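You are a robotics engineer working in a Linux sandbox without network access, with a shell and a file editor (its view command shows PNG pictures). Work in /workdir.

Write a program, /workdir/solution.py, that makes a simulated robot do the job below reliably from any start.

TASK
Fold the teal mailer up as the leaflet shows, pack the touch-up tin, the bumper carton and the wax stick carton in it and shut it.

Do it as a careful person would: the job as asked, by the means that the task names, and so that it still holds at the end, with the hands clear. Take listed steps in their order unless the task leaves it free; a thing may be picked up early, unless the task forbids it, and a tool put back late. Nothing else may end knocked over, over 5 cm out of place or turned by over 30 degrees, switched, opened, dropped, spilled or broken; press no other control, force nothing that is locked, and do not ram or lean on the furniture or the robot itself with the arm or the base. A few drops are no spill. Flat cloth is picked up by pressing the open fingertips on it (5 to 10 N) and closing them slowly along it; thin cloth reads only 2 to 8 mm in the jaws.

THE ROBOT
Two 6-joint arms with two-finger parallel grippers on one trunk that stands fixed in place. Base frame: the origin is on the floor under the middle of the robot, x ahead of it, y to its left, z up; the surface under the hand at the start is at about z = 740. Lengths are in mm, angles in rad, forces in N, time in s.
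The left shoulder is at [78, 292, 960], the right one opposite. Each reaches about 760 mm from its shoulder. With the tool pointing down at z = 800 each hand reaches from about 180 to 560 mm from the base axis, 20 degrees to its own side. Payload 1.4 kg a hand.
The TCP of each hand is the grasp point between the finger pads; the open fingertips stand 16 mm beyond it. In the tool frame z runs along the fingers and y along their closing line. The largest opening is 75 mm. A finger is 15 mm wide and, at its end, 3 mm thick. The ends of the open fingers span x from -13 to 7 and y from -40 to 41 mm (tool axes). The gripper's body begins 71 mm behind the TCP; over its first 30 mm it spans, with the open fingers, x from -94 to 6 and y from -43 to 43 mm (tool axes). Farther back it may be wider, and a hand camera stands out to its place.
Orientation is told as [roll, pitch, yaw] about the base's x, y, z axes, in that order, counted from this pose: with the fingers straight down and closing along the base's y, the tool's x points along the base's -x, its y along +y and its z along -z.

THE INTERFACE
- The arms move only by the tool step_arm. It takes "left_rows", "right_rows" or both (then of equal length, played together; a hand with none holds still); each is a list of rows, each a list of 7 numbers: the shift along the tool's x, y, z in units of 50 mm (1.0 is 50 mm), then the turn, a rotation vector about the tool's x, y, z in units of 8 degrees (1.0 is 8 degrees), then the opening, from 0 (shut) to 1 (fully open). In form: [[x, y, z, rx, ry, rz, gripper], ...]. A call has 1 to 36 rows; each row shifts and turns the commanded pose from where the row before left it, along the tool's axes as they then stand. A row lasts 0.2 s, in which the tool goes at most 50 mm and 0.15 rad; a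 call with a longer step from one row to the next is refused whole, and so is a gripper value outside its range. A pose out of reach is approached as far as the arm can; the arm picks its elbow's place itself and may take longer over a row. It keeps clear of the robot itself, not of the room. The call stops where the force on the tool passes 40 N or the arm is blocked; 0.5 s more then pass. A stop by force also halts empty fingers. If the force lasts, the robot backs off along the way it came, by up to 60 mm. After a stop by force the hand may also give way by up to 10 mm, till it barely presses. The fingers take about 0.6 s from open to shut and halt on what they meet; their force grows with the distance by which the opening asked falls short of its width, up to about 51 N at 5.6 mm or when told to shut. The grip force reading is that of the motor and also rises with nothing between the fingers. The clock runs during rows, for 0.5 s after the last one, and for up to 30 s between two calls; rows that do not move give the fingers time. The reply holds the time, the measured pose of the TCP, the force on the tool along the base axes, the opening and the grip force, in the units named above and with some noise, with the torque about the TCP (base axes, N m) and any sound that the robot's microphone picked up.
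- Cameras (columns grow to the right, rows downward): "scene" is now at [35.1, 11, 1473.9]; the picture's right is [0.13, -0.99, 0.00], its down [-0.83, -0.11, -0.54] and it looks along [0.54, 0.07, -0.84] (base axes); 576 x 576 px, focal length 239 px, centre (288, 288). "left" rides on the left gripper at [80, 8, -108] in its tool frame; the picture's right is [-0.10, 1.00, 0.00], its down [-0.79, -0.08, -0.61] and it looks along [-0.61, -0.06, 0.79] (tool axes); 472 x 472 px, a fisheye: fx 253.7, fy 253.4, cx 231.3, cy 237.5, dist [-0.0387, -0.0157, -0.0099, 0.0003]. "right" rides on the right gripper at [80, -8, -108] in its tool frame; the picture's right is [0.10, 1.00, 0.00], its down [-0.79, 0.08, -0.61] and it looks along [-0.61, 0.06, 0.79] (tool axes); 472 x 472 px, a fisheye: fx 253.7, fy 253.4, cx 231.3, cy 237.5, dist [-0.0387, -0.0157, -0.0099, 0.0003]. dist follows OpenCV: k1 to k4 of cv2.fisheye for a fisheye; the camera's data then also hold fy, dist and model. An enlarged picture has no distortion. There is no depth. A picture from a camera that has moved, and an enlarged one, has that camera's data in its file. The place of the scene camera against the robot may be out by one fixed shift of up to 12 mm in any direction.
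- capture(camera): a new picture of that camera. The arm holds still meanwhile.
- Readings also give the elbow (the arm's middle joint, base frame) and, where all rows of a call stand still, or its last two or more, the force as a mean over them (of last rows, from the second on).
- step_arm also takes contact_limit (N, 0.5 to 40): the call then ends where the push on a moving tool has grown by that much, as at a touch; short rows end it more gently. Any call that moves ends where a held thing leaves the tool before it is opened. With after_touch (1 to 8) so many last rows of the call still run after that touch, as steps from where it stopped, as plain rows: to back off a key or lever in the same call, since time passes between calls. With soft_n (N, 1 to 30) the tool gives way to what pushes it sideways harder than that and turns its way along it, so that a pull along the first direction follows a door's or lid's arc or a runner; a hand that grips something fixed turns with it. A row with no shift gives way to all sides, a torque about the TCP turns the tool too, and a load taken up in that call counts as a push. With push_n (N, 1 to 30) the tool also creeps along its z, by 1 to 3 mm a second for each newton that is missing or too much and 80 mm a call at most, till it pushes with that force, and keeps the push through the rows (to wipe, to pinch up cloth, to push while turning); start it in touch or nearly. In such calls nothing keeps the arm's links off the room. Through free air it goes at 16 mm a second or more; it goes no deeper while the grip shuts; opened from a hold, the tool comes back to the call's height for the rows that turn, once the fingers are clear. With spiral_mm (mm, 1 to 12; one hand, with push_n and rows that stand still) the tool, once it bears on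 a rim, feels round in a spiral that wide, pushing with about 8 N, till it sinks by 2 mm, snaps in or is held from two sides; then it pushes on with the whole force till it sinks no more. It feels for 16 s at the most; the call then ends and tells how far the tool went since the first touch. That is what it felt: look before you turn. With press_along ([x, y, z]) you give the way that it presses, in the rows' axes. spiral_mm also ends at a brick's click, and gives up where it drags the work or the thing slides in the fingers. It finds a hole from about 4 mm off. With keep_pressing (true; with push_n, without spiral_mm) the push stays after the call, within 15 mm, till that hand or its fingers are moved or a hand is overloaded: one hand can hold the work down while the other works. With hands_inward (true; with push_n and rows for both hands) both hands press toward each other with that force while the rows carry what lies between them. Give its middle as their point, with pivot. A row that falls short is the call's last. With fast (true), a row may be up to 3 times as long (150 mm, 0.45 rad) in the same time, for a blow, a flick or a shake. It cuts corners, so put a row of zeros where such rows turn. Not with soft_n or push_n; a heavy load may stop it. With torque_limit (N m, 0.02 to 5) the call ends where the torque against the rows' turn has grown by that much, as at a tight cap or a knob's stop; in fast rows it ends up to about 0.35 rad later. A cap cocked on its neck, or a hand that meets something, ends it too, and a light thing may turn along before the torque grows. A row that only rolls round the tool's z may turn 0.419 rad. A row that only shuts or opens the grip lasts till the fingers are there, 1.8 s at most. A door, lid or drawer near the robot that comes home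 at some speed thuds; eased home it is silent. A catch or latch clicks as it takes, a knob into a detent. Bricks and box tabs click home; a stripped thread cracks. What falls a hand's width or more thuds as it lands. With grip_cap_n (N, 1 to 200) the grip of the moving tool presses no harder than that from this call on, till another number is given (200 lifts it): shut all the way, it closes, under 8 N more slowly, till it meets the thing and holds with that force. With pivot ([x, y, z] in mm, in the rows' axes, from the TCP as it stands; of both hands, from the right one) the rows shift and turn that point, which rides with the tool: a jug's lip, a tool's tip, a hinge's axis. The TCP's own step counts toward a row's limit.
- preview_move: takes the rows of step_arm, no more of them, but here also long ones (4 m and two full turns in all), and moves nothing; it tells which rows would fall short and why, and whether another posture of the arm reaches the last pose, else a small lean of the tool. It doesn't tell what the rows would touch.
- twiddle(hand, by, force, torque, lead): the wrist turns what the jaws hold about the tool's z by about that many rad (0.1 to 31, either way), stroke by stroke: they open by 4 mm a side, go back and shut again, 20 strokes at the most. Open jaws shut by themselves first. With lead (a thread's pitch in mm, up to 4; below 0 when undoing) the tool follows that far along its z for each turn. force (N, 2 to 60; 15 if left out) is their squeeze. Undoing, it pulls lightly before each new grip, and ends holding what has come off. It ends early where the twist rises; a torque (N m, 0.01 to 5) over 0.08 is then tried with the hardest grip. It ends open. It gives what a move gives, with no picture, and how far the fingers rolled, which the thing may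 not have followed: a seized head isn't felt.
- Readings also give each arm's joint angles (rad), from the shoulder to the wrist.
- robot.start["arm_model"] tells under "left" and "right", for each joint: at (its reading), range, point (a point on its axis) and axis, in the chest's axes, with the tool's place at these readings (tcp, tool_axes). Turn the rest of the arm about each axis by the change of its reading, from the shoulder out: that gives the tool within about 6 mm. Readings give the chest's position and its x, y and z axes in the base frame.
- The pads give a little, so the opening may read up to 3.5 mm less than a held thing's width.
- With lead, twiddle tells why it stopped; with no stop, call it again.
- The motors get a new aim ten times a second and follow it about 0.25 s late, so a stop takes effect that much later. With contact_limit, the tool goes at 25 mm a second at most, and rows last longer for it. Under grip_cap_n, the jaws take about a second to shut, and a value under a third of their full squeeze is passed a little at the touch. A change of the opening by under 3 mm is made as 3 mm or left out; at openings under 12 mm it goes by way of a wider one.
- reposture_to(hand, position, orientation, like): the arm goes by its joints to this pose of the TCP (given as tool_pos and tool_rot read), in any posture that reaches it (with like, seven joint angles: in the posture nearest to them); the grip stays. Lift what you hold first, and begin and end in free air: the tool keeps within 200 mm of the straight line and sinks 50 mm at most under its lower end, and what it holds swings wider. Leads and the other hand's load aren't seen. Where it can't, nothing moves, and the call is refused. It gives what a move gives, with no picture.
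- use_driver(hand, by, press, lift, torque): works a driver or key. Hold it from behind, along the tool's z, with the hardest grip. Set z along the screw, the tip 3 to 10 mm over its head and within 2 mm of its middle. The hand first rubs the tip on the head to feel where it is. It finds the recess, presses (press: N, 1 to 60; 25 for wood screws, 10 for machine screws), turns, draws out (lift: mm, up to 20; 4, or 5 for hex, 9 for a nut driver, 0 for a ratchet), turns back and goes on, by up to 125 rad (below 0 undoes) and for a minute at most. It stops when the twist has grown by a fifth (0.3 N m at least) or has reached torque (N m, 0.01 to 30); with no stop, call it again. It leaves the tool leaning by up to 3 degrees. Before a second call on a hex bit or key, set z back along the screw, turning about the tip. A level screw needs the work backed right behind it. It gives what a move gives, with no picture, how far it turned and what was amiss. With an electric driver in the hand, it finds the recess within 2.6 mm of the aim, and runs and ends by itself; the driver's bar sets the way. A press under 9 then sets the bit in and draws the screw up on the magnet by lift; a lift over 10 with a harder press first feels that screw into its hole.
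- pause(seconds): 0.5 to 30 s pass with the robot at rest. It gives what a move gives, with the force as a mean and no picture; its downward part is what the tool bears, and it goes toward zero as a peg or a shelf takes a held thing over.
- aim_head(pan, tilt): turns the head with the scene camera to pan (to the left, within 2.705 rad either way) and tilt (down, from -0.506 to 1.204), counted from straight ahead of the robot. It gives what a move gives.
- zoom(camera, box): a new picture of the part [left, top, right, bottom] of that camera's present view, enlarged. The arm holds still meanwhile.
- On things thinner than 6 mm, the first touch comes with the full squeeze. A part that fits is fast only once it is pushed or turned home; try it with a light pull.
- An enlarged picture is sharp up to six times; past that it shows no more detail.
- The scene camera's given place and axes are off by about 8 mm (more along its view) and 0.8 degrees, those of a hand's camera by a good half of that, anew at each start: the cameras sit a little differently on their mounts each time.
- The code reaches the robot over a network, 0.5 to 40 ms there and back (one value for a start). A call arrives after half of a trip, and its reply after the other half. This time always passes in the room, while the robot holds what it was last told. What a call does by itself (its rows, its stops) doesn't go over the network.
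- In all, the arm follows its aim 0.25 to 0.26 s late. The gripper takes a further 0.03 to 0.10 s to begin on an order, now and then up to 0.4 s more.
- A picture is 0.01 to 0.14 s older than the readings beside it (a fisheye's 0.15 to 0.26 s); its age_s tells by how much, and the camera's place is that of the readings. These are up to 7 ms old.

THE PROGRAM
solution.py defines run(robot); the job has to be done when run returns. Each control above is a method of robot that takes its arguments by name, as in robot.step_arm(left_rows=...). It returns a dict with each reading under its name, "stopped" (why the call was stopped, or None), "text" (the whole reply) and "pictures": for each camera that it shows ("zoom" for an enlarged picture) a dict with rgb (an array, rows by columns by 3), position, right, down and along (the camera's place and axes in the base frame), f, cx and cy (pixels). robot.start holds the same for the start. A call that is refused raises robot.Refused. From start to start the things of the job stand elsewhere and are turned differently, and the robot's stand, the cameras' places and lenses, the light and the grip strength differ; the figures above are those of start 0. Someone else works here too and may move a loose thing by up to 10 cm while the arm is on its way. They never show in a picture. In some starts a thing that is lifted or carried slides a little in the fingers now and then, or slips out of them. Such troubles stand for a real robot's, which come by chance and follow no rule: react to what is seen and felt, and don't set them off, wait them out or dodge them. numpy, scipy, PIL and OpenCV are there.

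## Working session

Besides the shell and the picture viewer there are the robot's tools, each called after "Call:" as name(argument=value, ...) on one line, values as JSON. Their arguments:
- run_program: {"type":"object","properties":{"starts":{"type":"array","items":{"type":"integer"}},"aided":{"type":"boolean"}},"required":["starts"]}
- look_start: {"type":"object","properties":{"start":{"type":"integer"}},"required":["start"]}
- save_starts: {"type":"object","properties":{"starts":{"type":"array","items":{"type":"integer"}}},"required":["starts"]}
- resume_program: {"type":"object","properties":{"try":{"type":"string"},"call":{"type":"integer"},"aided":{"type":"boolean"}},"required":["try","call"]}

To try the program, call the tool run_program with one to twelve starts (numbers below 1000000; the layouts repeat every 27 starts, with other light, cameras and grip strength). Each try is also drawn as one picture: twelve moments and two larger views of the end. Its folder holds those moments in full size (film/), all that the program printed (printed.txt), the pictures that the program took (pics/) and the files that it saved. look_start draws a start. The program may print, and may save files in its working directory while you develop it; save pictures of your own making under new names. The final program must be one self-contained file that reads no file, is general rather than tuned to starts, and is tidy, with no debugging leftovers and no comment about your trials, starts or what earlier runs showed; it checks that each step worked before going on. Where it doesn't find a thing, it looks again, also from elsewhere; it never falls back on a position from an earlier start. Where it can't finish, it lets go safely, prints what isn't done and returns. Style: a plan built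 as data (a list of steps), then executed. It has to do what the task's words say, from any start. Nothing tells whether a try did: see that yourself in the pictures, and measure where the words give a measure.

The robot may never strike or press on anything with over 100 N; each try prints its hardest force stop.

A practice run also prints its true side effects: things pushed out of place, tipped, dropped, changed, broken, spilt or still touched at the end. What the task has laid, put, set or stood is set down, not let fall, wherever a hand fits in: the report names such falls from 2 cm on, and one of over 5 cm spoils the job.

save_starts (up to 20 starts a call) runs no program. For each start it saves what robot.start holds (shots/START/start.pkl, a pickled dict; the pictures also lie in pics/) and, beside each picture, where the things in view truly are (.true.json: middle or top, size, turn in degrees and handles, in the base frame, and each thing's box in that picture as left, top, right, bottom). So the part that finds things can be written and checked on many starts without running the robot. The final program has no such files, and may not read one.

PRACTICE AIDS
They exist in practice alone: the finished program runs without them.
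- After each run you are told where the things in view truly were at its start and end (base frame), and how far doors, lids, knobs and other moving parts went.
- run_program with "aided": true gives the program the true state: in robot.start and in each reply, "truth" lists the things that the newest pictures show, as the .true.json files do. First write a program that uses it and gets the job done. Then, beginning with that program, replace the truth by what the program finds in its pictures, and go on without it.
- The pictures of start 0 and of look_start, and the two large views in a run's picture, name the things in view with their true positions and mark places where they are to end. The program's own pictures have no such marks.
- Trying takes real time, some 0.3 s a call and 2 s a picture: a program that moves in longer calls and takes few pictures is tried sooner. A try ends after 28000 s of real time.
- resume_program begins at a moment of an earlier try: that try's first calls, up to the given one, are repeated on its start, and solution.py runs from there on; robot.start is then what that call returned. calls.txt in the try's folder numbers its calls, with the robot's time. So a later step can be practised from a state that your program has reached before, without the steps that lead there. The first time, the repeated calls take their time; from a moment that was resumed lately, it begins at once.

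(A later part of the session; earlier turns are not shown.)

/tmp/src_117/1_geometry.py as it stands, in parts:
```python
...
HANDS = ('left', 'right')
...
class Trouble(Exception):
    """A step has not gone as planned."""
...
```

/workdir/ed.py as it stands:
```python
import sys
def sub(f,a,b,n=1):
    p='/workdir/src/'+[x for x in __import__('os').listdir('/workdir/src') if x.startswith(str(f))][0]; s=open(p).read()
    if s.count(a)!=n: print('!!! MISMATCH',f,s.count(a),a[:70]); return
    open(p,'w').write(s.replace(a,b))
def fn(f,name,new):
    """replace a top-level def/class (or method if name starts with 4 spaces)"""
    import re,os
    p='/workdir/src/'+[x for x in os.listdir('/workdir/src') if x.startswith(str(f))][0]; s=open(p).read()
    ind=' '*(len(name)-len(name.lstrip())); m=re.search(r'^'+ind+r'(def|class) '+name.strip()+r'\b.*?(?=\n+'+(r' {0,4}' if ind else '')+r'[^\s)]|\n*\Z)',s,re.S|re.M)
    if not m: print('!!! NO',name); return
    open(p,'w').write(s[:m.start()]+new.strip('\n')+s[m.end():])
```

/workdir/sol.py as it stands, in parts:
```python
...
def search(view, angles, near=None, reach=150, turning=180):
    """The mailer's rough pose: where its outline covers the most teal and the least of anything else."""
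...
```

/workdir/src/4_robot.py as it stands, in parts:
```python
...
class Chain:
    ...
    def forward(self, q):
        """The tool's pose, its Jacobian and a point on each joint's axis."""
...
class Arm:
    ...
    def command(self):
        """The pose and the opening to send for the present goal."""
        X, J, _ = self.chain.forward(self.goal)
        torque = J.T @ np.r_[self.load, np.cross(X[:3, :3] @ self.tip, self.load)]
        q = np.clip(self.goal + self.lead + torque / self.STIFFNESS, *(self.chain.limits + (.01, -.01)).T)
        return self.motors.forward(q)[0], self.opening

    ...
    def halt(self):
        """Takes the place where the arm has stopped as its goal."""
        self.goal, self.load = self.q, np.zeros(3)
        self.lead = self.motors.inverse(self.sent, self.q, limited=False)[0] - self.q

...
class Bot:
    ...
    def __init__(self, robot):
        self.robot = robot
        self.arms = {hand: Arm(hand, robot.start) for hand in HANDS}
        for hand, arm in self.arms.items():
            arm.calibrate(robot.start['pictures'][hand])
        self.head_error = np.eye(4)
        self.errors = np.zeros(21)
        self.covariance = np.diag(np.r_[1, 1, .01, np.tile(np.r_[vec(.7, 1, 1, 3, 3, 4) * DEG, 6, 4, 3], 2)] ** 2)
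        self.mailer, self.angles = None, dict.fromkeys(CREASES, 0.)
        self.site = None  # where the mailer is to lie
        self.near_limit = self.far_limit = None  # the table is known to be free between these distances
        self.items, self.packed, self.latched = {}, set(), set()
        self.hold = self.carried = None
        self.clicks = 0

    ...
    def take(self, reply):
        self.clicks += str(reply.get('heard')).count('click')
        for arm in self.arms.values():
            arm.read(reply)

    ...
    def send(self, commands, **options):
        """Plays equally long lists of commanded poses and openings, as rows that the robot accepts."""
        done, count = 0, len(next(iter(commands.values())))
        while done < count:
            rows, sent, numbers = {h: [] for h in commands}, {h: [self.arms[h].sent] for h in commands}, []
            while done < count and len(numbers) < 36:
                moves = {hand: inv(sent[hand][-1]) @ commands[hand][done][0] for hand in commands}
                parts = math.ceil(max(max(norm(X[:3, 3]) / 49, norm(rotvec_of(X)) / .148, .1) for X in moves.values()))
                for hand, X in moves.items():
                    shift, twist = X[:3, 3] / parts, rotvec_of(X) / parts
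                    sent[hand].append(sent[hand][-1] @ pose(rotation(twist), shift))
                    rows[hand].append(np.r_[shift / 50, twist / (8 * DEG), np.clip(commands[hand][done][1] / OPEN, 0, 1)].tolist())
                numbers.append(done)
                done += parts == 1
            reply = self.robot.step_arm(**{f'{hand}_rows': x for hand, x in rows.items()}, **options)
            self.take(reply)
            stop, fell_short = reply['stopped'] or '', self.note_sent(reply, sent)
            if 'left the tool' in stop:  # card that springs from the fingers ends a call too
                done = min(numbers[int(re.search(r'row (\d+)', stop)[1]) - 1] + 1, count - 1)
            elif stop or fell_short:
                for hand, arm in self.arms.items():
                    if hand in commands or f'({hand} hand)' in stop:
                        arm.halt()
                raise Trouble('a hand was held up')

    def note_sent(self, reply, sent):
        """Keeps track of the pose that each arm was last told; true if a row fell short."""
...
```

```bash
cd /workdir && cat src/7_plan.py && cat go.sh && cat dev.py && cat sum.sh
```

```text
# ---- The plan ----

Step = namedtuple('Step', 'stage name hold work done')


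def bent(least, *creases):
    return lambda bot: all(bot.angles[name] >= least for name in creases)


def pressed(wall):
    """A wall that has been pressed hard enough stands nearly upright, and the table has bent its ears back."""
    return lambda bot: bot.angles[wall] >= 60 and bot.angles[f'right {wall} ear'] < -30


def edge_up(hand, panel, least):
    return lambda bot: edge_height(bot, hand, panel) >= least


def at_site(bot):
    return close(bot.mailer, bot.site, 25, 8)


def either(*checks):
    return lambda bot: any(check(bot) for check in checks)


def side_steps(hand, hold):
    stage = f'{hand} side'
    return [Step(stage, f'lift the {hand} side off the table', hold, (lift_edge, hand, 'inner', 15, 49, 24),
                 either(edge_up(hand, 'inner', 13), bent(15, f'{hand} outer'))),
            Step(stage, f'roll the {hand} side wall and latch it', hold, (roll_side, hand), lambda bot: hand in bot.latched)]


ON_WING = Anchor('left', (105, 186), aim(270, 15, 90), 50)
ON_BASE = Anchor('left', (60, 0), aim(0, 27, 134), 0)
ON_FRONT = Anchor('left', (10, -72), aim(0, 24, 158), 0, force=20, approach=110)
ON_SIDE = Anchor('left', (210, 0), aim(270), 50)
ON_SIDE_HARD = Anchor('left', (174, 2), aim(0, 35, 180), 70, force=26, approach=110)
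BETWEEN_WALLS = {hand: Anchor(hand, (50, 0), aim(0, 26, 180), 30, spread=OPEN) for hand in HANDS}
IN_BOX = {hand: Anchor(hand, (u, -18), aim(0, 17, 172), 0, approach=110) for hand, u in (('left', 55), ('right', 60))}
ON_TUCK = {hand: LidHold(hand) for hand in HANDS}
LIFT_LEFT, ROLL_LEFT = side_steps('left', IN_BOX['right'])

PLAN = [
    Step('blank', 'find the mailer and the things', None, (locate,), lambda bot: bot.near_limit is not None),
    Step('blank', 'lay the blank square', None, (square_up,), lambda bot: bot.site is not None and at_site(bot)),
    Step('blank', 'lift a wing off the table', ON_WING, (lift_edge, 'right', 'wing', 20, 50), edge_up('right', 'wing', 19)),
    Step('blank', 'raise the back wall', ON_BASE, (raise_back, 'right'), bent(35, 'back')),
    Step('walls', 'slide the blank forward', None, (make_space,), at_site),
    Step('walls', 'raise the front wall', ON_FRONT, (raise_front, 'right'), bent(15, 'front')),
    Step('walls', 'crease the back wall', ON_SIDE, (crease_back, 'right'), pressed('back')),
    Step('walls', 'lean the lid back', ON_SIDE, (push_wing, 'right', 25, {'back': 72, 'wing': 20}),
         lambda bot: bot.angles['back'] < 88),
    Step('walls', 'crease the front wall', ON_SIDE_HARD, (crease_front, 'right'), pressed('front')),
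    *[Step('left side', f'fold the {hand} {ear} in', BETWEEN_WALLS[OTHER[hand]], (fold_flap, hand, ear),
           bent(70, f'{hand} {ear}')) for hand in ('right', 'left') for ear in ('back ear', 'front ear')],
    LIFT_LEFT,
    Step('left side', 'stand the back wall upright', IN_BOX['right'], (straighten, 'left', 'back'), bent(84, 'back')),
    Step('left side', 'stand the front wall upright', IN_BOX['right'], (straighten, 'left', 'front'), bent(84, 'front')),
    ROLL_LEFT,
    Step('right side', 'push the right wing out of the way', IN_BOX['left'],
         (push_wing, 'right', 45, {'wing': -32, 'lid': -6}), lambda bot: bot.angles['right wing'] < 15),
    *side_steps('right', IN_BOX['left']),
    Step('packing', 'find the things', None, (locate,), lambda bot: len(bot.items) + len(bot.packed) == len(SIZES)),
    *[Step('packing', f'pack the {name}', None, (pack, name), lambda bot, name=name: name in bot.packed) for name in BERTHS],
    *[Step('lid', f'fold the {hand} wing in', ON_TUCK[OTHER[hand]], (fold_flap, hand, 'wing'), bent(75, f'{hand} wing'))
      for hand in HANDS],
    Step('lid', 'bend the tuck flap', ON_TUCK['left'], (bend_tuck, 'left'), bent(60, 'tuck')),
    Step('lid', 'tuck the flap in', None, (tuck_in, 'right'), tucked_in),
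    Step('lid', 'press the lid shut', None, (press_home, 'right'), bent(85, 'lid')),
]
TRIES = 4


def perform(bot, step):
    if step.hold is not bot.hold:
        change_hold(bot, step.hold)
    work, *arguments = step.work
    work(bot, *arguments)
    if not step.done(bot):
        raise Trouble('it does not look right')


def withdraw(bot, hand):
    """Opens a pinch, and draws a hand that is low back along its fingers."""
    arm = bot.arms[hand]
    tip = inv(DESK) @ arm.now @ pose(p=TIP)
    at, R = tip[:3, 3] * mirror(hand), mirror(hand)[:, None] * tip[:3, :3] * (1, SIDE[hand], 1)
    if arm.gap > .5 and not (bot.carried and bot.carried.hand == hand):
        bot.go(hand, Way(at, R, arm.gap + 16 if arm.gap < 30 else OPEN), frame=DESK, settle=3, grip_cap_n=200)
    if at[2] < 260:
        bot.go(hand, Way(at - 40 * R[:, 2], R, step=8), Way(at - 110 * R[:, 2], R, step=15), frame=DESK)


def let_go(bot):
    """Frees both hands, the holding one last, and sets what is carried back where it came from."""
    holder, bot.hold = bot.hold and bot.hold.hand, None
    for hand in sorted(HANDS, key=lambda h: h == holder):
        with contextlib.suppress(Trouble, bot.robot.Refused):
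            withdraw(bot, hand)
    if bot.carried:
        hand, _, frame, lean = bot.carried
        with contextlib.suppress(Trouble, bot.robot.Refused):
            bot.go(hand, item_way(130, lean), frame=frame)
            set_down(bot, frame)
            withdraw(bot, hand)
    for hand in HANDS:
        with contextlib.suppress(Trouble, bot.robot.Refused):
            bot.go(hand, ASIDE, frame=DESK)
        with contextlib.suppress(bot.robot.Refused):
            bot.reposture(hand, ASIDE, DESK)


def recover(bot):
    """Lets go, looks at everything afresh and restores the room to work in."""
    let_go(bot)
    locate(bot, disturbed=bot.site is not None)
    if bot.site is not None and not bot.latched and not lies_flat(bot):
        clear(bot, [WORK_ZONE])
        if all(bot.angle(hand, 'outer') + bot.angle(hand, 'inner') < 25 for hand in HANDS):
            slide_to(bot, bot.site)
    change_hold(bot, None)
    if bot.angles['tuck'] > 15 or bot.angles['lid'] > 15 and len(bot.latched) == 2:
        look_at_lid(bot, 'right')


def execute(bot, plan):
    """Works through the plan and gives the steps that are left undone.

    After trouble it goes back to the beginning of that stage, and passes over the steps whose checks still hold.
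    """
    index, reached, failures, troubled = 0, -1, Counter(), False
    while index < len(plan):
        step = plan[index]
        try:
            if troubled:
                recover(bot)
                index, troubled = next(i for i, other in enumerate(plan) if other.stage == step.stage), False
                continue
            if index > reached or not step.done(bot):
                reached = max(reached, index)
                perform(bot, step)
            index += 1
        except (Trouble, bot.robot.Refused) as trouble:
            print(f'Trouble in the step "{step.name}": {trouble}.')
            failures[step.name] += 1
            troubled = True
            if failures[step.name] == TRIES:
                return plan[index:]
    return []


def run(robot):
    bot = Bot(robot)
    try:
        undone = execute(bot, PLAN)
    finally:
        let_go(bot)
    print('Not done: ' + '; '.join(step.name for step in undone) + '.' if undone else 'The mailer is packed and shut.')
#!/bin/bash
# usage: go.sh FROMSTEP|- UPTO [run-prefix] [shake list] : builds solution.py to go on after step number FROMSTEP, prints try and call; go.sh final
cd /workdir; f=""; cat src/*.py > solution.py; [ "$1" = final ] && exit
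if [ "$1" != "-" ]; then f=$(ls /workdir/runs/$3*/$1.ck | tail -1); d=$(dirname $f); echo $(basename $d) $(grep "SAVED $1 " $d/log.txt | tail -1); fi
cat dev.py >> solution.py; echo "FROM='$f'; UPTO=$2; SHAKE=[$4]" >> solution.py


# ======== development wrapper ========
import sys, pickle, traceback
from PIL import Image
np.set_printoptions(precision=1,suppress=True,linewidth=170,legacy='1.25')
_log=open('log.txt','w'); _trace=[]; DEV=dict(n=0,truth=[],tang={},told={},tM=None,f=0)
def log(*a): _log.write(' '.join(str(x) for x in a)+'\n'); _log.flush()
def abbr(k): return ''.join(w[0] for w in k.split()) if ' ' in k else k
def short(name): return name.replace('teal mailer ','').replace('wall top','top').replace(' wall','').replace('lid wing','wing').replace(' flap','')
class Spy:
    def __init__(s,r): s._r=r; s.start=r.start; s.Refused=r.Refused; s.note(r.start)
    def note(s,r):
        DEV['r']=r; t=DEV['truth']=r.get('truth',DEV['truth']); DEV['tang'].update({short(x['name']):x['now'] for x in t if 'now' in x})
        for x in t:
            if x['name']=='teal mailer': DEV['tM']=flat(*x['centre'][:2],x['yaw']); DEV['tilt']=x.get('tilt')
            if x['name'][:3] in('tou','bum','wax'): DEV['tang'][x['name'][:3]]=f"{[int(c) for c in x['centre']]}{x['yaw']:.0f}"+(f"t{x['tilt']}" if x.get('tilt') else '')
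    def __getattr__(s,k):
        def call(**a):
            r=getattr(s._r,k)(**a); DEV['n']+=1; s.note(r)
            odd=[k[:60]+':'+str(v)[:110] for k,v in r.items() if not('times;' in k or k.startswith(('taken','left_','right_','chest','head','left joints','right joints','stop')) or k in('text','clock','pictures','truth'))]
            if r.get('stopped') or odd: log('!!',DEV['n'],(r.get('stopped') or '').replace('; the commanded pose is now the measured one','')[:500].replace('the force on the tool passed its limit at 40 N','FORCE'),*odd)
            return r
        return call
def caller():
    f=sys._getframe(2)
    while f.f_code.co_name in('go','braced','move','firmly','<lambda>','look','<listcomp>','_w'): f=f.f_back
    return f'{f.f_code.co_name}:{f.f_lineno-f.f_code.co_firstlineno}'
def news():
    Z,last=DEV['tang'],DEV['told']; o=[]; M=DEV['tM']
    if M is not None: Z['m']=f"{M[:2,3].astype(int).tolist()}{yaw_of(M):.0f}"+(f"t{DEV['tilt']}" if DEV.get('tilt') else '')
    for k,x in sorted(Z.items()):
        if (x!=last.get(k)) if isinstance(x,str) else abs(x-last.get(k,0))>=1: o.append(f'{k}{x}'.replace(' ','') if isinstance(x,str) else f'{abbr(k)}={x:.0f}'); last[k]=x
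    return ' '.join(o)
def wrapped(owner,name):
    def deco(new):
        old=getattr(owner,name) if owner else globals()[name]
        def _w(*a,**k): return new(old,*a,**k)
        setattr(owner,name,_w) if owner else globals().__setitem__(name,_w)
    return deco
@wrapped(Bot,'move')
def _(old,b,paths,**k):
    who=caller()
    try: old(b,paths,**k)
    finally:
        hs=[h for h in paths if len(paths)==1 or not b.hold or h!=b.hold.hand]; F=b.mailer if b.mailer is not None and k.get('frame') is None else DESK
        log(f"[{DEV['n']}]",who,news(),*[f"| {h[0]} {np.round(apply(inv(F)@b.arms[h].now,b.arms[h].tip)*mirror(h)).astype(int).tolist()} e{np.round(b.miss(h,F)).astype(int).tolist()} g{b.arms[h].gap:.0f}".replace(', ',',') for h in hs],*[f"F{h[0]}{f:.0f}" for h in HANDS if (f:=norm(DEV['r'].get(h+'_wrist_force',0)))>DEV.get('fmin',29)])
        _trace.append(dict(n=DEV['n'],M=DEV['tM'] if DEV['tM'] is not None else b.mailer,ang={k:x for k,x in (DEV['tang'] or b.angles).items() if k in PANELS},q={h:(a.q,a.gap,a.chain.bias,a.chain.shift) for h,a in b.arms.items()}))
@wrapped(None,'best_fit')
def _(old,*a): DEV['fit']=old(*a); return DEV['fit']
def overlay(v,G,ang):
    im=(255*(v.rgb/255)**.75).astype(np.uint8); im[~v.free]=im[~v.free]*.8; r=v.rim(panel_poses(G,ang)); d,ok=v.match(r.pixels,r.normals,3)
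    for p,g,o in zip(r.pixels,ok&(abs(d)<1.3),v.usable(r.pixels)):
        if o: cv2.circle(im,tuple(p.astype(int)),1,(255,255,0) if g else (255,0,0),-1)
    return im
@wrapped(Bot,'observe')
def _(old,b,h,v,*a,**k):
    who=caller(); before=b.where(h); M=b.mailer; ang=dict(b.angles); ok=old(b,h,v,*a,**k); f=DEV['fit']; n=DEV['n']
    im=overlay(v,f.pose,f.angles); cv2.putText(im,f'{n} {h[0]} {who}',(3,16),0,.55,(255,255,255),1); Image.fromarray(im).save(f'v{n:03d}.jpg',quality=88)
    log(f'[{n}] see',h[0],who,f.matched.total(),round(agreement(f),2),'' if ok else 'REJECTED',b.where(h)-before,*([f"{abbr(c)}:{b.angles[c]:.0f}/{x:.0f}" for c,x in DEV['tang'].items() if c in PANELS and (abs(b.angles[c]-x)>3 or who.startswith('straigh') and c in('front','back') or who.startswith(('tuck_in','straddle','look_at')) and c in('lid','tuck','back'))] if DEV['tang'] else [f"{abbr(c)}~{x:.0f}" for c,x in b.angles.items() if abs(ang[c]-x)>2]))
    return ok
@wrapped(None,'find_item')
def _(old,v,name,near=None):
    X=old(v,name,near); im=v.rgb.copy(); l,w,h=SIZES[name]; DEV['f']+=1
    if X is not None: cv2.polylines(im,[cv2.convexHull(v.pixels(apply(X,cuboid((-l/2,l/2),(-w/2,w/2),(0,h)))).astype(np.int32))],True,(0,255,0))
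    Image.fromarray(im).save(f"f{DEV['n']:03d}{name[0]}.jpg",quality=92); log(f"[{DEV['n']}] find",name[:3],X is not None and (X[:2,3],round(yaw_of(X))),DEV['tang'].get(name[:3].replace('tin','tou'),'')); return X
@wrapped(None,'find_in_box')
def _(old,v,M,name):
    P=old(v,M,name); Image.fromarray(v.rgb).save(f"f{DEV['n']:03d}.jpg",quality=92); log(f"[{DEV['n']}] inbox",name[:3],P is not None and (len(P),P.min(0),P.max(0))); return P
@wrapped(None,'rescan')
def _(old,views,M,ang,cs):
    r=old(views,M,ang,cs)
    if cs: log('rescan',*[f"{abbr(c)}:{ang[c]:.0f}>{r[c]:.0f}/{DEV['tang'].get(c,np.nan):.0f}" for c in cs if abs(r[c]-ang[c])>2 or abs(r[c]-DEV['tang'].get(c,r[c]))>4])
    return r
@wrapped(None,'recover')
def _(old,b): log('RECOVER'); old(b); log('recovered',*[f"{abbr(c)}:{b.angles[c]:.0f}/{x:.0f}" for c,x in DEV['tang'].items() if c in PANELS and abs(b.angles[c]-x)>4])
HOLDS=[s.hold for s in PLAN]
class Done(Exception): pass
@wrapped(None,'perform')
def _(old,b,step):
    i=PLAN.index(step); log('==',i,step.name)
    try: old(b,step)
    except Trouble as e:
        log('TROUBLE',i,e)
        if UPTO<99: raise Done()
        raise
    finally: pickle.dump(_trace,open('trace.pkl','wb'))
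    if i in SHAKE: SHAKE.remove(i); raise Trouble('shake')
    d=dict(vars(b),robot=None,hold=b.hold and HOLDS.index(b.hold),arms={h:dict(vars(a),chain=vars(a.chain),motors=vars(a.motors)) for h,a in b.arms.items()})
    pickle.dump((d,DEV['n'],DEV['tang']),open(f'{i}.ck','wb')); log('SAVED',i,DEV['n'])
    if i==UPTO: raise Done()
def load(robot,path):
    b=Bot.__new__(Bot); d,DEV['n'],DEV['tang']=pickle.load(open(path,'rb')); vars(b).update(d); b.robot=robot; b.arms={}; b.hold=None if d['hold'] is None else HOLDS[d['hold']]
    b.angles.update(b.fast())
    for h,v in d['arms'].items():
        a=b.arms[h]=Arm.__new__(Arm); vars(a).update(v)
        for k in('chain','motors'): c=Chain.__new__(Chain); vars(c).update(v[k]); setattr(a,k,c)
    return b
@wrapped(None,'run')
def _(old,robot):
    robot=Spy(robot)
    try:
        b=load(robot,FROM) if FROM else Bot(robot); first=int(FROM.split('/')[-1][:-3])+1 if FROM else 0
        undone=execute(b,PLAN[first:]); let_go(b)
        log('FINAL','UNDONE '+undone[0].name if undone else 'ok',f"lid~{b.angles['lid']:.0f}",*[f'{abbr(k)}={x:.0f}' for k,x in sorted(DEV['tang'].items()) if k.split()[-1] in('lid','tuck','wing','top')])
    except Done: pass
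    except Exception: log('CRASH',traceback.format_exc()[-900:])
#!/bin/bash
# usage: sum.sh RUN [tail]
for d in /workdir/runs/$1*; do echo "### $(basename $d): $(grep -E '^(==|!!|TROU|FINAL|CRASH)' $d/log.txt | grep -v -e 'held thing left' -e 'heard:click' | awk '/^==/{last=$2;next}{printf "[%s] %s; ",last,substr($0,1,130)}END{print "last:",last}')"; [ "${2:-0}" != 0 ] && tail -$2 $d/log.txt | cut -c1-200; done; true
```

```bash
cd /workdir && grep -n "contact_limit\|soft_n\|push_n\|torque_limit\|fast=" src/*.py; cat > /tmp/e1.py <<'EOF'
from ed import *
sub(4, """            self.take(reply)
            stop, fell_short = reply['stopped'] or '', self.note_sent(reply, sent)
            if 'left the tool' in stop:  # card that springs from the fingers ends a call too
                done = min(numbers[int(re.search(r'row (\\d+)', stop)[1]) - 1] + 1, count - 1)
            elif stop or fell_short:
                for hand, arm in self.arms.items():
                    if hand in commands or f'({hand} hand)' in stop:
                        arm.halt()
                raise Trouble('a hand was held up')
""", """            self.take(reply)
            stop, fell_short, options = reply['stopped'] or '', self.note_sent(reply, sent), {}
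            if 'left the tool' in stop:  # card that springs from the fingers ends a call too, and slackens both arms
                done = min(numbers[int(re.search(r'row (\\d+)', stop)[1]) - 1] + 1, count - 1)
                commands = {hand: commands.get(hand) or [arm.command()] * count for hand, arm in self.arms.items()}
            elif stop or fell_short:
                for hand in HANDS if stop else commands:
                    self.arms[hand].halt()
                raise Trouble('a hand was held up')
""")
sub(4, """        for hand, arm in self.arms.items():
            if reply['stopped'] and (hand in sent or f'({hand} hand)' in reply['stopped']):
                arm.sent = arm.motors.forward(arm.q)[0]
""", """        if reply['stopped']:
            for arm in self.arms.values():
                arm.sent = arm.motors.forward(arm.q)[0]
""")
EOF
python /tmp/e1.py && cat src/1_geometry.py src/2_mailer.py
```

```text
"""Folds the teal mailer, packs the tin and the two cartons in it and shuts it.

The mailer is modelled as stiff panels joined by creases. Fitting that model to the teal outline in a picture gives
the mailer's place, the angles of its creases and the errors of the arm that carries the camera. One hand holds the
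mailer while the other bends a panel past its goal, so that it springs back to a right angle. PLAN, at the end, lists
the steps and the check of each; after trouble the robot lets go, looks afresh and repeats what is not done.

Lengths are in mm, forces in N and angles in degrees (joint angles in rad). The mailer's frame has its origin under
the middle of the base, with u to the right, v towards the lid and z up. Moves are written for the right hand; the
left hand takes their mirror image.
"""
import contextlib
import itertools
import math
import re
from collections import Counter, namedtuple

import cv2
import numpy as np
from numpy.linalg import inv, norm
from scipy.linalg import block_diag
from scipy.ndimage import binary_propagation, map_coordinates
from scipy.optimize import least_squares
from scipy.spatial.transform import Rotation

DEG = np.pi / 180
TABLE = 740
HANDS = ('left', 'right')
SIDE = {'left': -1, 'right': 1}
OTHER = {'left': 'right', 'right': 'left'}


class Trouble(Exception):
    """A step has not gone as planned."""


# ---- Geometry ----

DOWNWARD = np.diag([-1., 1., -1.])  # the tool's axes when it points straight down


def vec(*values):
    return np.array(values, float)


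def cos_sin(angle):
    return vec(math.cos(angle * DEG), math.sin(angle * DEG))


def wrap(angle):
    return (angle + 180) % 360 - 180


def sweep(start, end, count):
    """`count` even steps from `start`, which is left out, to `end`."""
    return np.linspace(start, end, count + 1)[1:]


def mirror(hand):
    return vec(SIDE[hand], 1, 1)


def skew(a):
    return np.array([[0, -a[2], a[1]], [a[2], 0, -a[0]], [-a[1], a[0], 0]])


def rotation(rotvec):
    angle = norm(rotvec)
    K = skew(rotvec / max(angle, 1e-12))
    return np.eye(3) + math.sin(angle) * K + (1 - math.cos(angle)) * K @ K


def rotvec_of(X):
    return Rotation.from_matrix(X[:3, :3]).as_rotvec()


def turn(axis, angle):
    return rotation(np.eye(3)['xyz'.index(axis)] * angle * DEG)


def from_axes(axes):
    """The rotation that is nearest to three rounded axes."""
    return Rotation.from_matrix(np.array(axes, float).T).as_matrix()


def aim(camera, lean=0, towards=0):
    """A tool orientation: its camera stands at one azimuth, and its fingers lean from straight down towards another."""
    c, s = cos_sin(towards)
    return rotation(vec(s, -c, 0) * lean * DEG) @ turn('z', camera - 180) @ DOWNWARD


def pose(R=np.eye(3), p=(0, 0, 0)):
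    X = np.eye(4)
    X[:3, :3], X[:3, 3] = R, p
    return X


def apply(X, points):
    return np.asarray(points, float) @ X[:3, :3].T + X[:3, 3]


def blend(X, Y, t):
    return pose(X[:3, :3] @ rotation(t * rotvec_of(inv(X) @ Y)), X[:3, 3] + t * (Y[:3, 3] - X[:3, 3]))


def flat(x, y, yaw):
    """The pose of something that lies on the table."""
    return pose(turn('z', yaw), (x, y, TABLE))


def yaw_of(X):
    return math.atan2(X[1, 0], X[0, 0]) / DEG


def close(X, Y, distance, angle):
    return norm(X[:2, 3] - Y[:2, 3]) < distance and abs(wrap(yaw_of(X) - yaw_of(Y))) < angle


def cuboid(xs, ys, zs):
    return np.array(list(itertools.product(xs, ys, zs)), float)


def cylinder(a, b, radius, sides=8):
    a, b = vec(*a), vec(*b)
    axis = (b - a) / norm(b - a)
    e = np.cross(axis, (.3, .5, .8))
    ring = np.array([cos_sin(360 * i / sides) for i in range(sides)]) @ (e, np.cross(axis, e)) * radius / norm(e)
    return np.vstack([a + ring, b + ring])


DESK = flat(0, 0, -90)  # the table in front of the robot, with axes like those of a mailer that lies square to it


# ---- The mailer ----

Panel = namedtuple('Panel', 'parent crease outward outline')
HALF_CARD = 1.35  # half the card's thickness


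def mirrored(outline):
    return [(-u, v) for u, v in outline[::-1]]


def blank():
    """The panels as they lie in the flat blank: each has a point on its crease and the direction from there into it."""
    def both(outline):
        return outline + mirrored(outline)

    notch = [(6, -116), (10, -120), (11, -125.3)]
    corner = [(88, 276), (86, 285.5), (81, 292.5), (74, 296.5), (66, 298)]
    tabs = [(247.5, -42), (251, -40), (251, -20), (247.5, -18), (247.5, 18), (251, 20), (251, 40), (247.5, 42)]
    curve = [(100, 128.8), (110, 132.6), (120, 138.3), (130, 146.8), (140, 157.5)]
    panels = {
        'base': Panel(None, (0, 0), (0, 1), both([(103.4, -56.4), (103.4, 56.5)])),
        'front': Panel('base', (0, -56.4), (0, -1), [(0, -114.5)] + both(notch + [(100, -125.3), (100, -56.4)])),
        'back': Panel('base', (0, 56.5), (0, 1), both([(100, 56.5), (100, 125.5)])),
        'lid': Panel('back', (0, 125.5), (0, 1), both([(92.4, 125.5), (92.4, 235)])),
        'tuck': Panel('lid', (0, 235), (0, 1), both([(88, 235)] + corner)),
    }
    right_side = (
        ('front ear', 'front', [(100, -123.5), (129, -121.5), (153, -107), (153, -64), (149.5, -60.3), (100, -60.3)]),
        ('back ear', 'back', [(100, 60.3), (149.5, 60.3), (153, 64), (153, 107), (129, 121.5), (100, 123.5)]),
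        ('outer', 'base', [(103.4, -57), (110, -58), (172.2, -58), (172.2, 58), (110, 58), (103.4, 57)]),
        ('top', 'outer', [(172.2, -56), (179.2, -54), (179.2, 54), (172.2, 56)]),
        ('inner', 'top', [(179.2, -54), (247.5, -51), *tabs, (247.5, 51), (179.2, 54)]),
        ('wing', 'lid', [(92.4, 128), *curve, (152.5, 174), (152.5, 207.5), (92.4, 229)]),
    )
    for hand, side in SIDE.items():
        for name, parent, outline in right_side:
            panels[f'{hand} {name}'] = Panel(parent if parent in panels else f'{hand} {parent}',
                                             (side * outline[0][0], 0), (side, 0),
                                             outline if side > 0 else mirrored(outline))
    return panels


PANELS = blank()
CREASES = list(PANELS)[1:]  # a crease has the name of the panel beyond it
CORNERS = {name: np.array([(u, v, 0) for u, v in panel.outline], float) for name, panel in PANELS.items()}
OUTLINE = np.vstack(list(CORNERS.values()))
SLOTS = [np.array([(95, 18), (100, 18), (100, 42), (95, 42)]) * (su, sv) for su in (1, -1) for sv in (1, -1)]


def sided(hand, values):
    """Completes names such as 'wing' with the hand's side."""
    return {name if name in PANELS else f'{hand} {name}': x for name, x in values.items()}


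def crease_axis(name):
    u, v = PANELS[name].outward
    return vec(v, -u, 0)


def fold(angles):
    """For each panel, the pose that takes its points from the flat blank into the folded mailer."""
    poses = {'base': pose(p=(0, 0, HALF_CARD))}
    for name in CREASES:
        R, point = rotation(crease_axis(name) * angles.get(name, 0) * DEG), vec(*PANELS[name].crease, 0)
        poses[name] = poses[PANELS[name].parent] @ pose(R, point - R @ point)
    return poses


def hangs_on(name, crease):
    return name == crease or name != 'base' and hangs_on(PANELS[name].parent, crease)


def raster(name):
    """A panel's area in the flat blank, on a grid of 1 mm."""
    corners = np.round((CORNERS[name][:, :2] + 310) * 8).astype(np.int32)
    return cv2.fillPoly(np.zeros((620, 620), np.uint8), [corners], 1, shift=3)


def cell(points):
    index = np.clip(points[..., :2] + 310.5, 0, 619).astype(int)
    return index[..., 1], index[..., 0]


def rim_points():
    """Points along the panels' edges and the slots, each with the number of its panel and its outward normal."""
    rows = []
    for number, (name, panel) in enumerate(PANELS.items()):
        for loop, sign in [(np.array(panel.outline), 1)] + [(slot, -1) for slot in SLOTS if name == 'base']:
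            ends = np.roll(loop, -1, 0)
            sign *= np.sign(np.sum(loop[:, 0] * ends[:, 1] - loop[:, 1] * ends[:, 0]))
            for a, b in zip(loop, ends):
                length = norm(b - a)
                along, count = (b - a) / length, max(1, int((length - 3) / 4)) * (length >= 6)
                for i in range(count):
                    u, v = a + along * ((i + .5) / count * (length - 3) + 1.5)
                    if not (abs(u) > 246 and 16 < abs(v) < 44):  # the tabs vanish in the slots
                        rows.append((number, u, v, 0, sign * along[1], -sign * along[0], 0))
    rows = np.array(rows)
    return rows[:, 0].astype(int), rows[:, 1:4], rows[:, 4:]


MOVED_BY = np.array([[hangs_on(name, crease) for crease in CREASES] for name in PANELS])
AREAS = np.array([raster(name) for name in PANELS])
RIM_PANEL, RIM_POINT, RIM_NORMAL = rim_points()
RIM_IS_CUT = ~AREAS.any(0)[cell(RIM_POINT + 1.6 * RIM_NORMAL)] | (np.abs(RIM_POINT[:, :2]) < (101, 45)).all(1)


def ray_hits(poses, points):
    """For each panel and each ray from the origin through a point: the share of the way at which they meet, or inf."""
    into = inv(poses)
    origin, ray = into[:, None, :3, 3], np.einsum('kij,nj->kni', into[:, :3, :3], points)
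    share = -origin[..., 2] / (ray[..., 2] + 1e-12)
    on_panel = AREAS[(np.arange(len(poses))[:, None], *cell(origin + share[..., None] * ray))] > 0
    return np.where(on_panel & (share > 0), share, np.inf)
```

```bash
cd /workdir && cat src/3_vision.py
```

```text
# ---- Seeing the mailer ----

Rim = namedtuple('Rim', 'panel points pixels normals')
Fit = namedtuple('Fit', 'pose twist covariance angles spread seen matched')
CELL = 4
TABLE_GRID = np.stack(np.meshgrid(np.arange(0, 1000, CELL), np.arange(-700, 700, CELL), TABLE, indexing='ij'), -1)[:, :, 0]


def camera_pose(picture):
    return pose(from_axes([picture['right'], picture['down'], picture['along']]), picture['position'])


class View:
    """A picture with its camera. Pixels that may show the given parts of the robot are not `free`."""

    def __init__(self, picture, place, far_parts=(), near_parts=()):
        self.pose, self.rgb, self.dist = place, picture['rgb'], picture.get('dist')
        self.focal, self.centre = vec(picture['f'], picture.get('fy', picture['f'])), vec(picture['cx'], picture['cy'])
        self.smooth = cv2.GaussianBlur(self.rgb.astype(np.float32), (0, 0), .7)
        red, green = self.smooth[..., 0], self.smooth[..., 1]
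        self.chroma = green - red
        hue = self.chroma / (green + red + 10)
        self.teal = np.clip((hue - .05) / .2, 0, 1)
        grey = ((hue > -.09) & (hue < .14) | (self.smooth.max(2) < 14)).astype(np.uint8)
        grey = cv2.morphologyEx(grey, cv2.MORPH_OPEN, np.ones((5, 5)))
        robot = grey & cv2.dilate(self.cover(far_parts), np.ones((25, 25))) | self.cover(near_parts)
        self.free = cv2.dilate(robot, np.ones((7, 7))) == 0
        if self.dist is not None:
            rows, columns = np.indices(hue.shape)
            self.free &= np.hypot(columns - self.centre[0], rows - self.centre[1]) < 1.02 * self.focal[0]

    def project(self, points):
        """The pixels of points that are given in the camera's frame."""
        if self.dist is None:
            return self.centre + self.focal * points[..., :2] / np.maximum(points[..., 2:], 1)
        radius = norm(points[..., :2], axis=-1, keepdims=True) + 1e-9
        angle = np.arctan2(radius, points[..., 2:])
        stretch = np.polyval([*self.dist[::-1], 1], np.minimum(angle, 1.3) ** 2)
        return self.centre + self.focal * points[..., :2] / radius * angle * stretch

    def pixels(self, points):
        return self.project(apply(inv(self.pose), points))

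    def on_table(self, pixels, height):
        rays = (pixels - self.centre) / self.focal
        if self.dist is not None:
            rays = cv2.fisheye.undistortPoints(rays[:, None], np.eye(3), vec(*self.dist))[:, 0]
        rays = rays @ self.pose[:3, :2].T + self.pose[:3, 2]
        return self.pose[:3, 3] + rays * (TABLE + height - self.pose[2, 3]) / np.minimum(rays[:, 2:], -.05)

    def cover(self, bodies):
        """The pixels that convex bodies cover."""
        mask = np.zeros(self.rgb.shape[:2], np.uint8)
        for corners in bodies:
            corners = apply(inv(self.pose), corners)
            points = (corners[:, None] + corners).reshape(-1, 3) / 2
            pixels = np.clip(self.project(points[points[:, 2] > 15]), -3000, 3000).astype(np.int32)
            if len(pixels) > 2:
                cv2.fillConvexPoly(mask, cv2.convexHull(pixels), 1)
        return mask

    @staticmethod
    def sample(image, pixels, outside=0):
        return map_coordinates(image, [pixels[..., 1] - .5, pixels[..., 0] - .5], order=1, cval=outside)

    def usable(self, pixels):
        index, size = np.floor(pixels).astype(int), np.array(self.free.shape[::-1])
        column, row = np.moveaxis(np.clip(index, 0, size - 1), -1, 0)
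        return ((index > 2) & (index < size - 3)).all(-1) & self.free[row, column]

    def rectified(self, image, grid=TABLE_GRID):
        """The image's values at a grid of points in the room; 0 where they are hidden."""
        points = apply(inv(self.pose), grid)
        pixels = self.project(points)
        shown = self.usable(pixels) & (points[..., 2] > .3 * norm(points, axis=-1))
        return (self.sample(image.astype(np.float32), pixels) * shown).astype(np.float32)

    def rim(self, panels, chosen=True):
        """The edge points that should show, for the panels' poses in the camera's frame."""
        index = np.nonzero(np.broadcast_to(chosen, RIM_PANEL.shape))[0]
        X = panels[RIM_PANEL[index]]
        face, origin = X[:, :3, 2], X[:, :3, 3]
        near_face = -np.sign(np.sum(face * origin, 1))[:, None] * face * HALF_CARD
        points = np.einsum('nij,nj->ni', X[:, :3, :3], RIM_POINT[index]) + origin + near_face
        outward = np.einsum('nij,nj->ni', X[:, :3, :3], RIM_NORMAL[index])
        pixels = self.project(points)
        normals = (self.project(points + .1 * np.cross(face, outward)) - pixels)[:, ::-1] * (1, -1)
        normals /= norm(normals, axis=1, keepdims=True) + 1e-12
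        normals *= np.sign(np.sum(normals * (self.project(points + .1 * outward) - pixels), 1))[:, None]
        distance = norm(points, axis=1)
        hits = ray_hits(panels, points)
        hits[RIM_PANEL[index], np.arange(len(index))] = np.inf
        shown = ((1 - hits.min(0)) * distance < 2) & (points[:, 2] > .3 * distance)
        # Against other card an edge shows only by its brown cut face.
        pixel_size, facing = distance / self.focal[0], -np.sum(outward * points, 1) / distance
        beside = outward + points * (facing / distance)[:, None]
        beside *= (3.5 * pixel_size / (norm(beside, axis=1) + 1e-9))[:, None]
        on_card = ray_hits(panels, points + beside).min(0) < np.inf
        shown &= ~on_card | RIM_IS_CUT[index] & (2 * HALF_CARD * facing > 1.2 * pixel_size)
        return Rim(RIM_PANEL[index][shown], points[shown], pixels[shown], normals[shown])

    def contrast(self, pixels, normals):
        """How clearly teal ends at these pixels, from 0 to 1."""
        inner, outer = (self.sample(self.chroma, pixels + side * normals) for side in (-2.5, 2.5))
        return np.clip((inner - outer) / (np.abs(inner) + 6), 0, 1) * self.sample(self.teal, pixels - 2.5 * normals)

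    def match(self, pixels, normals, reach):
        """How far along its normal the teal ends at each pixel, and whether it does within `reach`."""
        offsets = np.arange(-reach - 2.5, reach + 2.51, .5)
        line = pixels[:, None] + offsets[:, None] * normals[:, None]
        chroma, teal = self.sample(self.chroma, line), self.sample(self.teal, line)
        j = np.arange(5, len(offsets) - 5)
        drop = np.clip((chroma[:, j - 4] - chroma[:, j + 4]) / (np.abs(chroma[:, j - 4]) + 6), 0, 1)
        drop *= teal[:, j - 5] * self.usable(line[:, j])
        before, slope, after = (chroma[:, k - 1] - chroma[:, k + 1] for k in (j - 1, j, j + 1))
        merit = drop * (drop > .3) * (slope >= np.maximum(before, after)) * (slope > 1)
        k, i = j[(merit * (1 - .5 * np.abs(offsets[j]) / reach)).argmax(1)], np.arange(len(pixels))
        excess = chroma[i, k] - (chroma[i, k - 4] + chroma[i, k + 4]) / 2
        fine = np.clip(excess / np.maximum(chroma[i, k - 1] - chroma[i, k + 1], 1e-3), -1, 1)
        return offsets[k] + fine, merit.max(1) > 0


def panel_poses(mailer, angles):
    return mailer @ np.array(list(fold(angles).values()))


def refine(view, expected, covariance, angles, slack, start=None):
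    """Fits the model to the picture's edges.

    `expected` is the mailer's pose in the camera's frame and `covariance` that of its twist; `slack` tells how many
    degrees each crease may differ from `angles`. The fit begins at the pose `start`, if one is given.
    """
    n, current = len(CREASES), expected if start is None else start
    prior = block_diag(np.diag([(slack.get(name, .01) * DEG) ** -2 for name in CREASES]), inv(covariance))
    offset = current @ inv(expected)
    change, fitted = np.r_[np.zeros(n), offset[:3, 3], rotvec_of(offset)], angles
    for reach in (20, 12, 8, 5, 3, 3):
        panels = panel_poses(current, fitted)
        rim = view.rim(panels)
        lit = view.sample(view.smooth[..., 1], rim.pixels - 2.5 * rim.normals) > 10
        seen = rim.panel[view.usable(rim.pixels) & lit]
        error, found = view.match(rim.pixels, rim.normals, reach)
        error, (panel, points, pixels, normals) = error[found], (x[found] for x in rim)
        slope = np.stack([np.sum((view.project(points + .1 * e) - pixels) * normals, 1) / .1 for e in np.eye(3)], 1)
        swings = [np.cross(points - apply(X, (*PANELS[name].crease, 0)), slope) @ X[:3, :3] @ crease_axis(name)
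                  for name, X in zip(CREASES, panels[1:])]
        J = np.c_[MOVED_BY[panel] * np.stack(swings, 1), slope, np.cross(points, slope)]
        step = np.zeros(n + 6)
        for softness in (2, 1, 1, 1, 1):
            outlier = 1 + ((error - J @ step) / max(reach / 4, .8) / softness) ** 2
            weight = outlier ** (-1 if reach > 4 else -2) / max(reach / 2, 1.5) ** 2
            information = J.T @ (J * weight[:, None]) + prior
            step = np.linalg.solve(information, J.T @ (weight * error) - prior @ change)
        change += step
        fitted = {name: angles[name] + x / DEG for name, x in zip(CREASES, change)}
        current = pose(rotation(step[n + 3:]), step[n:n + 3]) @ current
    spread, names = inv(information), np.array(list(PANELS))
    return Fit(current, change[n:], spread[n:, n:], fitted, dict(zip(CREASES, np.sqrt(np.diag(spread)) / DEG)),
               Counter(names[seen]), Counter(names[panel[np.abs(error - J @ step) < 1.3]]))


def agreement(fit):
    """The share of the expected edge points that the picture bears out."""
    return fit.matched.total() / max(fit.seen.total(), 90)


def edge_merit(view, panels, crease):
    """How well the picture shows the edges of all that hangs on a crease."""
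    rim = view.rim(panels, MOVED_BY[RIM_PANEL, CREASES.index(crease)])
    contrast = np.max([view.contrast(rim.pixels + shift * rim.normals, rim.normals) for shift in (-2, 0, 2)], 0)
    return np.sum((contrast - .35)[view.usable(rim.pixels)])


def best_fit(view, mailer, covariance, angles, slack, other_place=None):
    """The best of the fits that begin as expected, at another place, and with other angles of the loose creases."""
    expected, start = inv(view.pose) @ mailer, None
    fit = refine(view, expected, covariance, angles, slack)
    if other_place is not None:
        other = refine(view, expected, covariance, angles, slack, inv(view.pose) @ other_place)
        if other.matched.total() > fit.matched.total():
            fit, start = other, inv(view.pose) @ other_place
    for name in CREASES:
        if slack[name] > 3 and fit.matched[name] < .7 * fit.seen[name] + 4:
            low, high = angles[name] - 4 * slack[name], angles[name] + 4 * slack[name]
            trials = np.arange(max(low, -3 if angles[name] >= 0 else -70), min(high, 178), 2.5)
            likeliest = max(trials, key=lambda x: edge_merit(view, panel_poses(fit.pose, {**fit.angles, name: x}), name))
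            other = refine(view, expected, covariance, {**angles, name: likeliest}, slack, start)
            if other.matched.total() > fit.matched.total() + 3:
                fit, angles = other, {**angles, name: likeliest}
    return fit


def search(view, angles, near=None, reach=150, turning=180):
    """The mailer's rough pose: where its outline covers the most teal and the least of anything else."""
    half, eye = 85, view.pose[:3, 3]
    teal = view.rectified(2 * view.teal - 1)
    if near is None:
        near = flat(*TABLE_GRID[np.unravel_index(cv2.blur(np.maximum(teal, 0), (50, 50)).argmax(), teal.shape)][:2], 0)
    allowed, padded = norm(TABLE_GRID - near[:3, 3], axis=-1) < reach, np.pad(teal, half)
    outlines = [apply(X, CORNERS[name]) for name, X in fold(angles).items()]
    best, most = None, 100
    for yaw in yaw_of(near) + np.arange(-turning, turning, 3):
        shape = np.zeros((2 * half + 1,) * 2, np.float32)
        for outline in outlines:
            corners = apply(flat(*near[:2, 3], yaw), outline)
            shadow = eye + (corners - eye) * (eye[2] - TABLE) / np.maximum(eye[2] - corners[:, 2:], 30)
            cv2.fillPoly(shape, [np.round((shadow - near[:3, 3])[:, 1::-1] / CELL + half).astype(np.int32)], 1)
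        score = cv2.matchTemplate(padded, shape, cv2.TM_CCORR) * allowed
        if score.max() > most:
            best, most = flat(*TABLE_GRID[np.unravel_index(score.argmax(), score.shape)][:2], yaw), score.max()
    return best


def postures(crease):
    """Angles to try for a crease, together with those of the creases that run on from it."""
    hand, _, kind = crease.rpartition(' ')
    if kind == 'outer':
        return [sided(hand, {'outer': outer, 'top': .45 * bend, 'inner': .55 * bend})
                for outer in range(0, 91, 10) for bend in range(0, 181, 12)]
    if kind == 'lid':
        return [{'lid': lid, 'tuck': tuck} for lid in range(0, 91, 10) for tuck in range(0, 91, 15)]
    angles = {'ear': range(-45, 110, 9), 'wing': range(-18, 110, 9), 'front': range(0, 100, 9), 'back': range(0, 100, 9)}
    return [{crease: angle} for angle in angles.get(kind, ())]


def rescan(views, mailer, angles, creases):
    """The angles of creases that may stand anywhere: each in turn is set where the outline best covers the teal."""
    gains = [(2 * view.teal - 1) * view.free * (norm(mailer[:3, 3] - view.pose[:3, 3]) / view.focal[0]) ** 2
             for view in views]  # in square millimetres

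    def merit(trial):
        panels = [apply(mailer @ X, CORNERS[name]) for name, X in fold(trial).items()]
        total = -100 * sum(abs(trial[name] - angles[name]) ** .5 for name in creases)
        for view, gain in zip(views, gains):
            mask = np.zeros(gain.shape, np.uint8)
            for corners in panels:
                outline = np.linspace(corners, np.roll(corners, -1, 0), 3, endpoint=False, axis=1).reshape(-1, 3)
                cv2.fillPoly(mask, [np.clip(view.pixels(outline), -3000, 3000).astype(np.int32)], 1)
            total += cv2.mean(gain, mask)[0] * cv2.countNonZero(mask)
        return total

    best = dict(angles)
    for name in 2 * creases:
        best = max([best] + [{**best, **trial} for trial in postures(name)], key=merit)
    for name in creases:
        best = max(({**best, name: best[name] + change} for change in (0, -3, 3, -6, 6)), key=merit)
    return best


# ---- Seeing the other things ----

SIZES = {'tin': (54, 54, 22), 'wax stick carton': (80, 28, 19), 'bumper carton': (70, 45, 20)}
FAN = np.array([cos_sin(angle) for angle in np.arange(0, 360, 11.25)]).T


def tints(view):
    """The logarithms of red, green and blue, measured against those of the wooden table top."""
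    colours = np.log(view.smooth + 5)
    red, green, blue = colours.transpose(2, 0, 1)
    wood = view.free & (red > green) & (red - green < .4) & (green - blue > .2)
    return (colours - np.median(colours[wood if wood.any() else view.free], 0)).transpose(2, 0, 1)


def colour_mask(view, name):
    red, green, blue = tints(view)
    if name == 'tin':
        return cv2.morphologyEx(((blue - red > .3) & view.free).astype(np.uint8), cv2.MORPH_OPEN, np.ones((5, 5)))
    tint = (red - green) / .33 if name == 'bumper carton' else (green - blue) / .22 * (np.abs(red - green) < .28)
    strong, weak = (cv2.medianBlur(((tint > least) & view.free).astype(np.uint8), 3) for least in (1, .55))
    return cv2.morphologyEx(binary_propagation(strong, mask=weak).astype(np.uint8), cv2.MORPH_CLOSE, np.ones((13, 13)))


def fit_item(view, name, hull):
    """The pose on the table at which a thing best fills an outline in the picture, and the misfit that is left."""
    length, width, height = SIZES[name]
    shape = (cylinder((0, 0, height - 1), (0, 0, height), length / 2 - 3, 16) if name == 'tin' else
             cuboid((-length / 2, length / 2), (-width / 2, width / 2), (0, height)))
    middle = view.on_table(hull, shape[:, 2].mean()).mean(0)
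    scale, extent = view.focal[0] / norm(middle - view.pose[:3, 3]), (hull @ FAN).max(0)

    def gaps(x):
        return np.r_[((view.pixels(apply(flat(*x[:3]), shape)) @ FAN).max(0) + x[3] - extent) / scale, x[3]]

    fits = [least_squares(gaps, vec(*middle[:2], yaw, 0), loss='soft_l1', max_nfev=25)
            for yaw in ((0,) if name == 'tin' else (0, 45, 90, 135))]
    fit = min(fits, key=lambda f: f.cost)
    return flat(*fit.x[:3]), (np.abs(fit.fun).mean() * scale + max(abs(fit.x[3]) - 2, 0)) / (1 + 1.5 * scale)


def find_item(view, name, near=None):
    """The pose of the tin or a carton on the table, from the outline of its colour; None if it does not show."""
    (red, green, blue), mask, length = tints(view), colour_mask(view, name), SIZES[name][0]
    best, least = None, 2 if near is None else 3.5
    for contour in cv2.findContours(mask, cv2.RETR_EXTERNAL, cv2.CHAIN_APPROX_NONE)[0]:
        hull = cv2.convexHull(contour)[:, 0] + .5
        ground = view.on_table(hull, 15)[:, :2]
        middle, size = (ground.min(0) + ground.max(0)) / 2, norm(np.ptp(ground, axis=0))
        if len(contour) < 25 or not (.7 * length < size < 2.6 * length and 150 < middle[0] < 850 and abs(middle[1]) < 680):
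            continue
        x, y, w, h = cv2.boundingRect(contour)
        patch = np.s_[y:y + h, x:x + w]
        printed = np.ptp(np.percentile(green[patch][mask[patch] > 0], (10, 95))) > .6 and green[patch].max() > -.4
        if name == 'tin' and (not printed or view.teal[patch].mean() > .3):
            continue
        ring = hull.mean(0) + 1.7 * (contour[:, 0] - hull.mean(0))
        on_wood = np.mean((np.abs(view.sample(blue - red, ring, 9)) < .25) & (view.sample(green, ring) > -.9))
        if on_wood > .4 if near is None else norm(middle - near[:2, 3]) < 160:
            place, error = fit_item(view, name, hull)
            if error < least:
                best, least = place, error
    return best


def find_in_box(view, mailer, name):
    """The points (u, v) of a thing's top that show between the walls of the box; None if it is not there."""
    grid = np.stack(np.meshgrid(np.arange(-93, 94), np.arange(-28, 54), SIZES[name][2] + 3), -1)[:, :, 0]
    mask = colour_mask(view, name)
    if name == 'tin':  # its label is bluer than the card
        _, green, blue = tints(view)
        mask = blue - green > np.median((blue - green)[view.teal > .9]) + .2
    mask = (view.rectified(mask, apply(mailer, grid)) > .5).astype(np.uint8)
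    mask = cv2.morphologyEx(cv2.morphologyEx(mask, cv2.MORPH_OPEN, np.ones((3, 3))), cv2.MORPH_CLOSE, np.ones((17, 17)))
    _, labels, stats, _ = cv2.connectedComponentsWithStats(mask)
    areas = stats[1:, cv2.CC_STAT_AREA]
    return grid[labels == 1 + areas.argmax()][:, :2] if areas.max(initial=0) > 400 else None


def find_leaflet(view):
    """How far ahead the foot of the leaflet stands; None if it does not show."""
    red, _, blue = tints(view)
    paper = (view.rectified((blue - red > .35) & (red > -.25)) > .5).astype(np.uint8)
    paper = cv2.morphologyEx(paper, cv2.MORPH_OPEN, np.ones((1, 12)))
    paper *= (TABLE_GRID[..., 0] > 450) & (np.abs(TABLE_GRID[..., 1]) < 400)
    rows = np.nonzero(paper.sum(1) > 10)[0]
    return CELL * rows[0] if len(rows) else None
```

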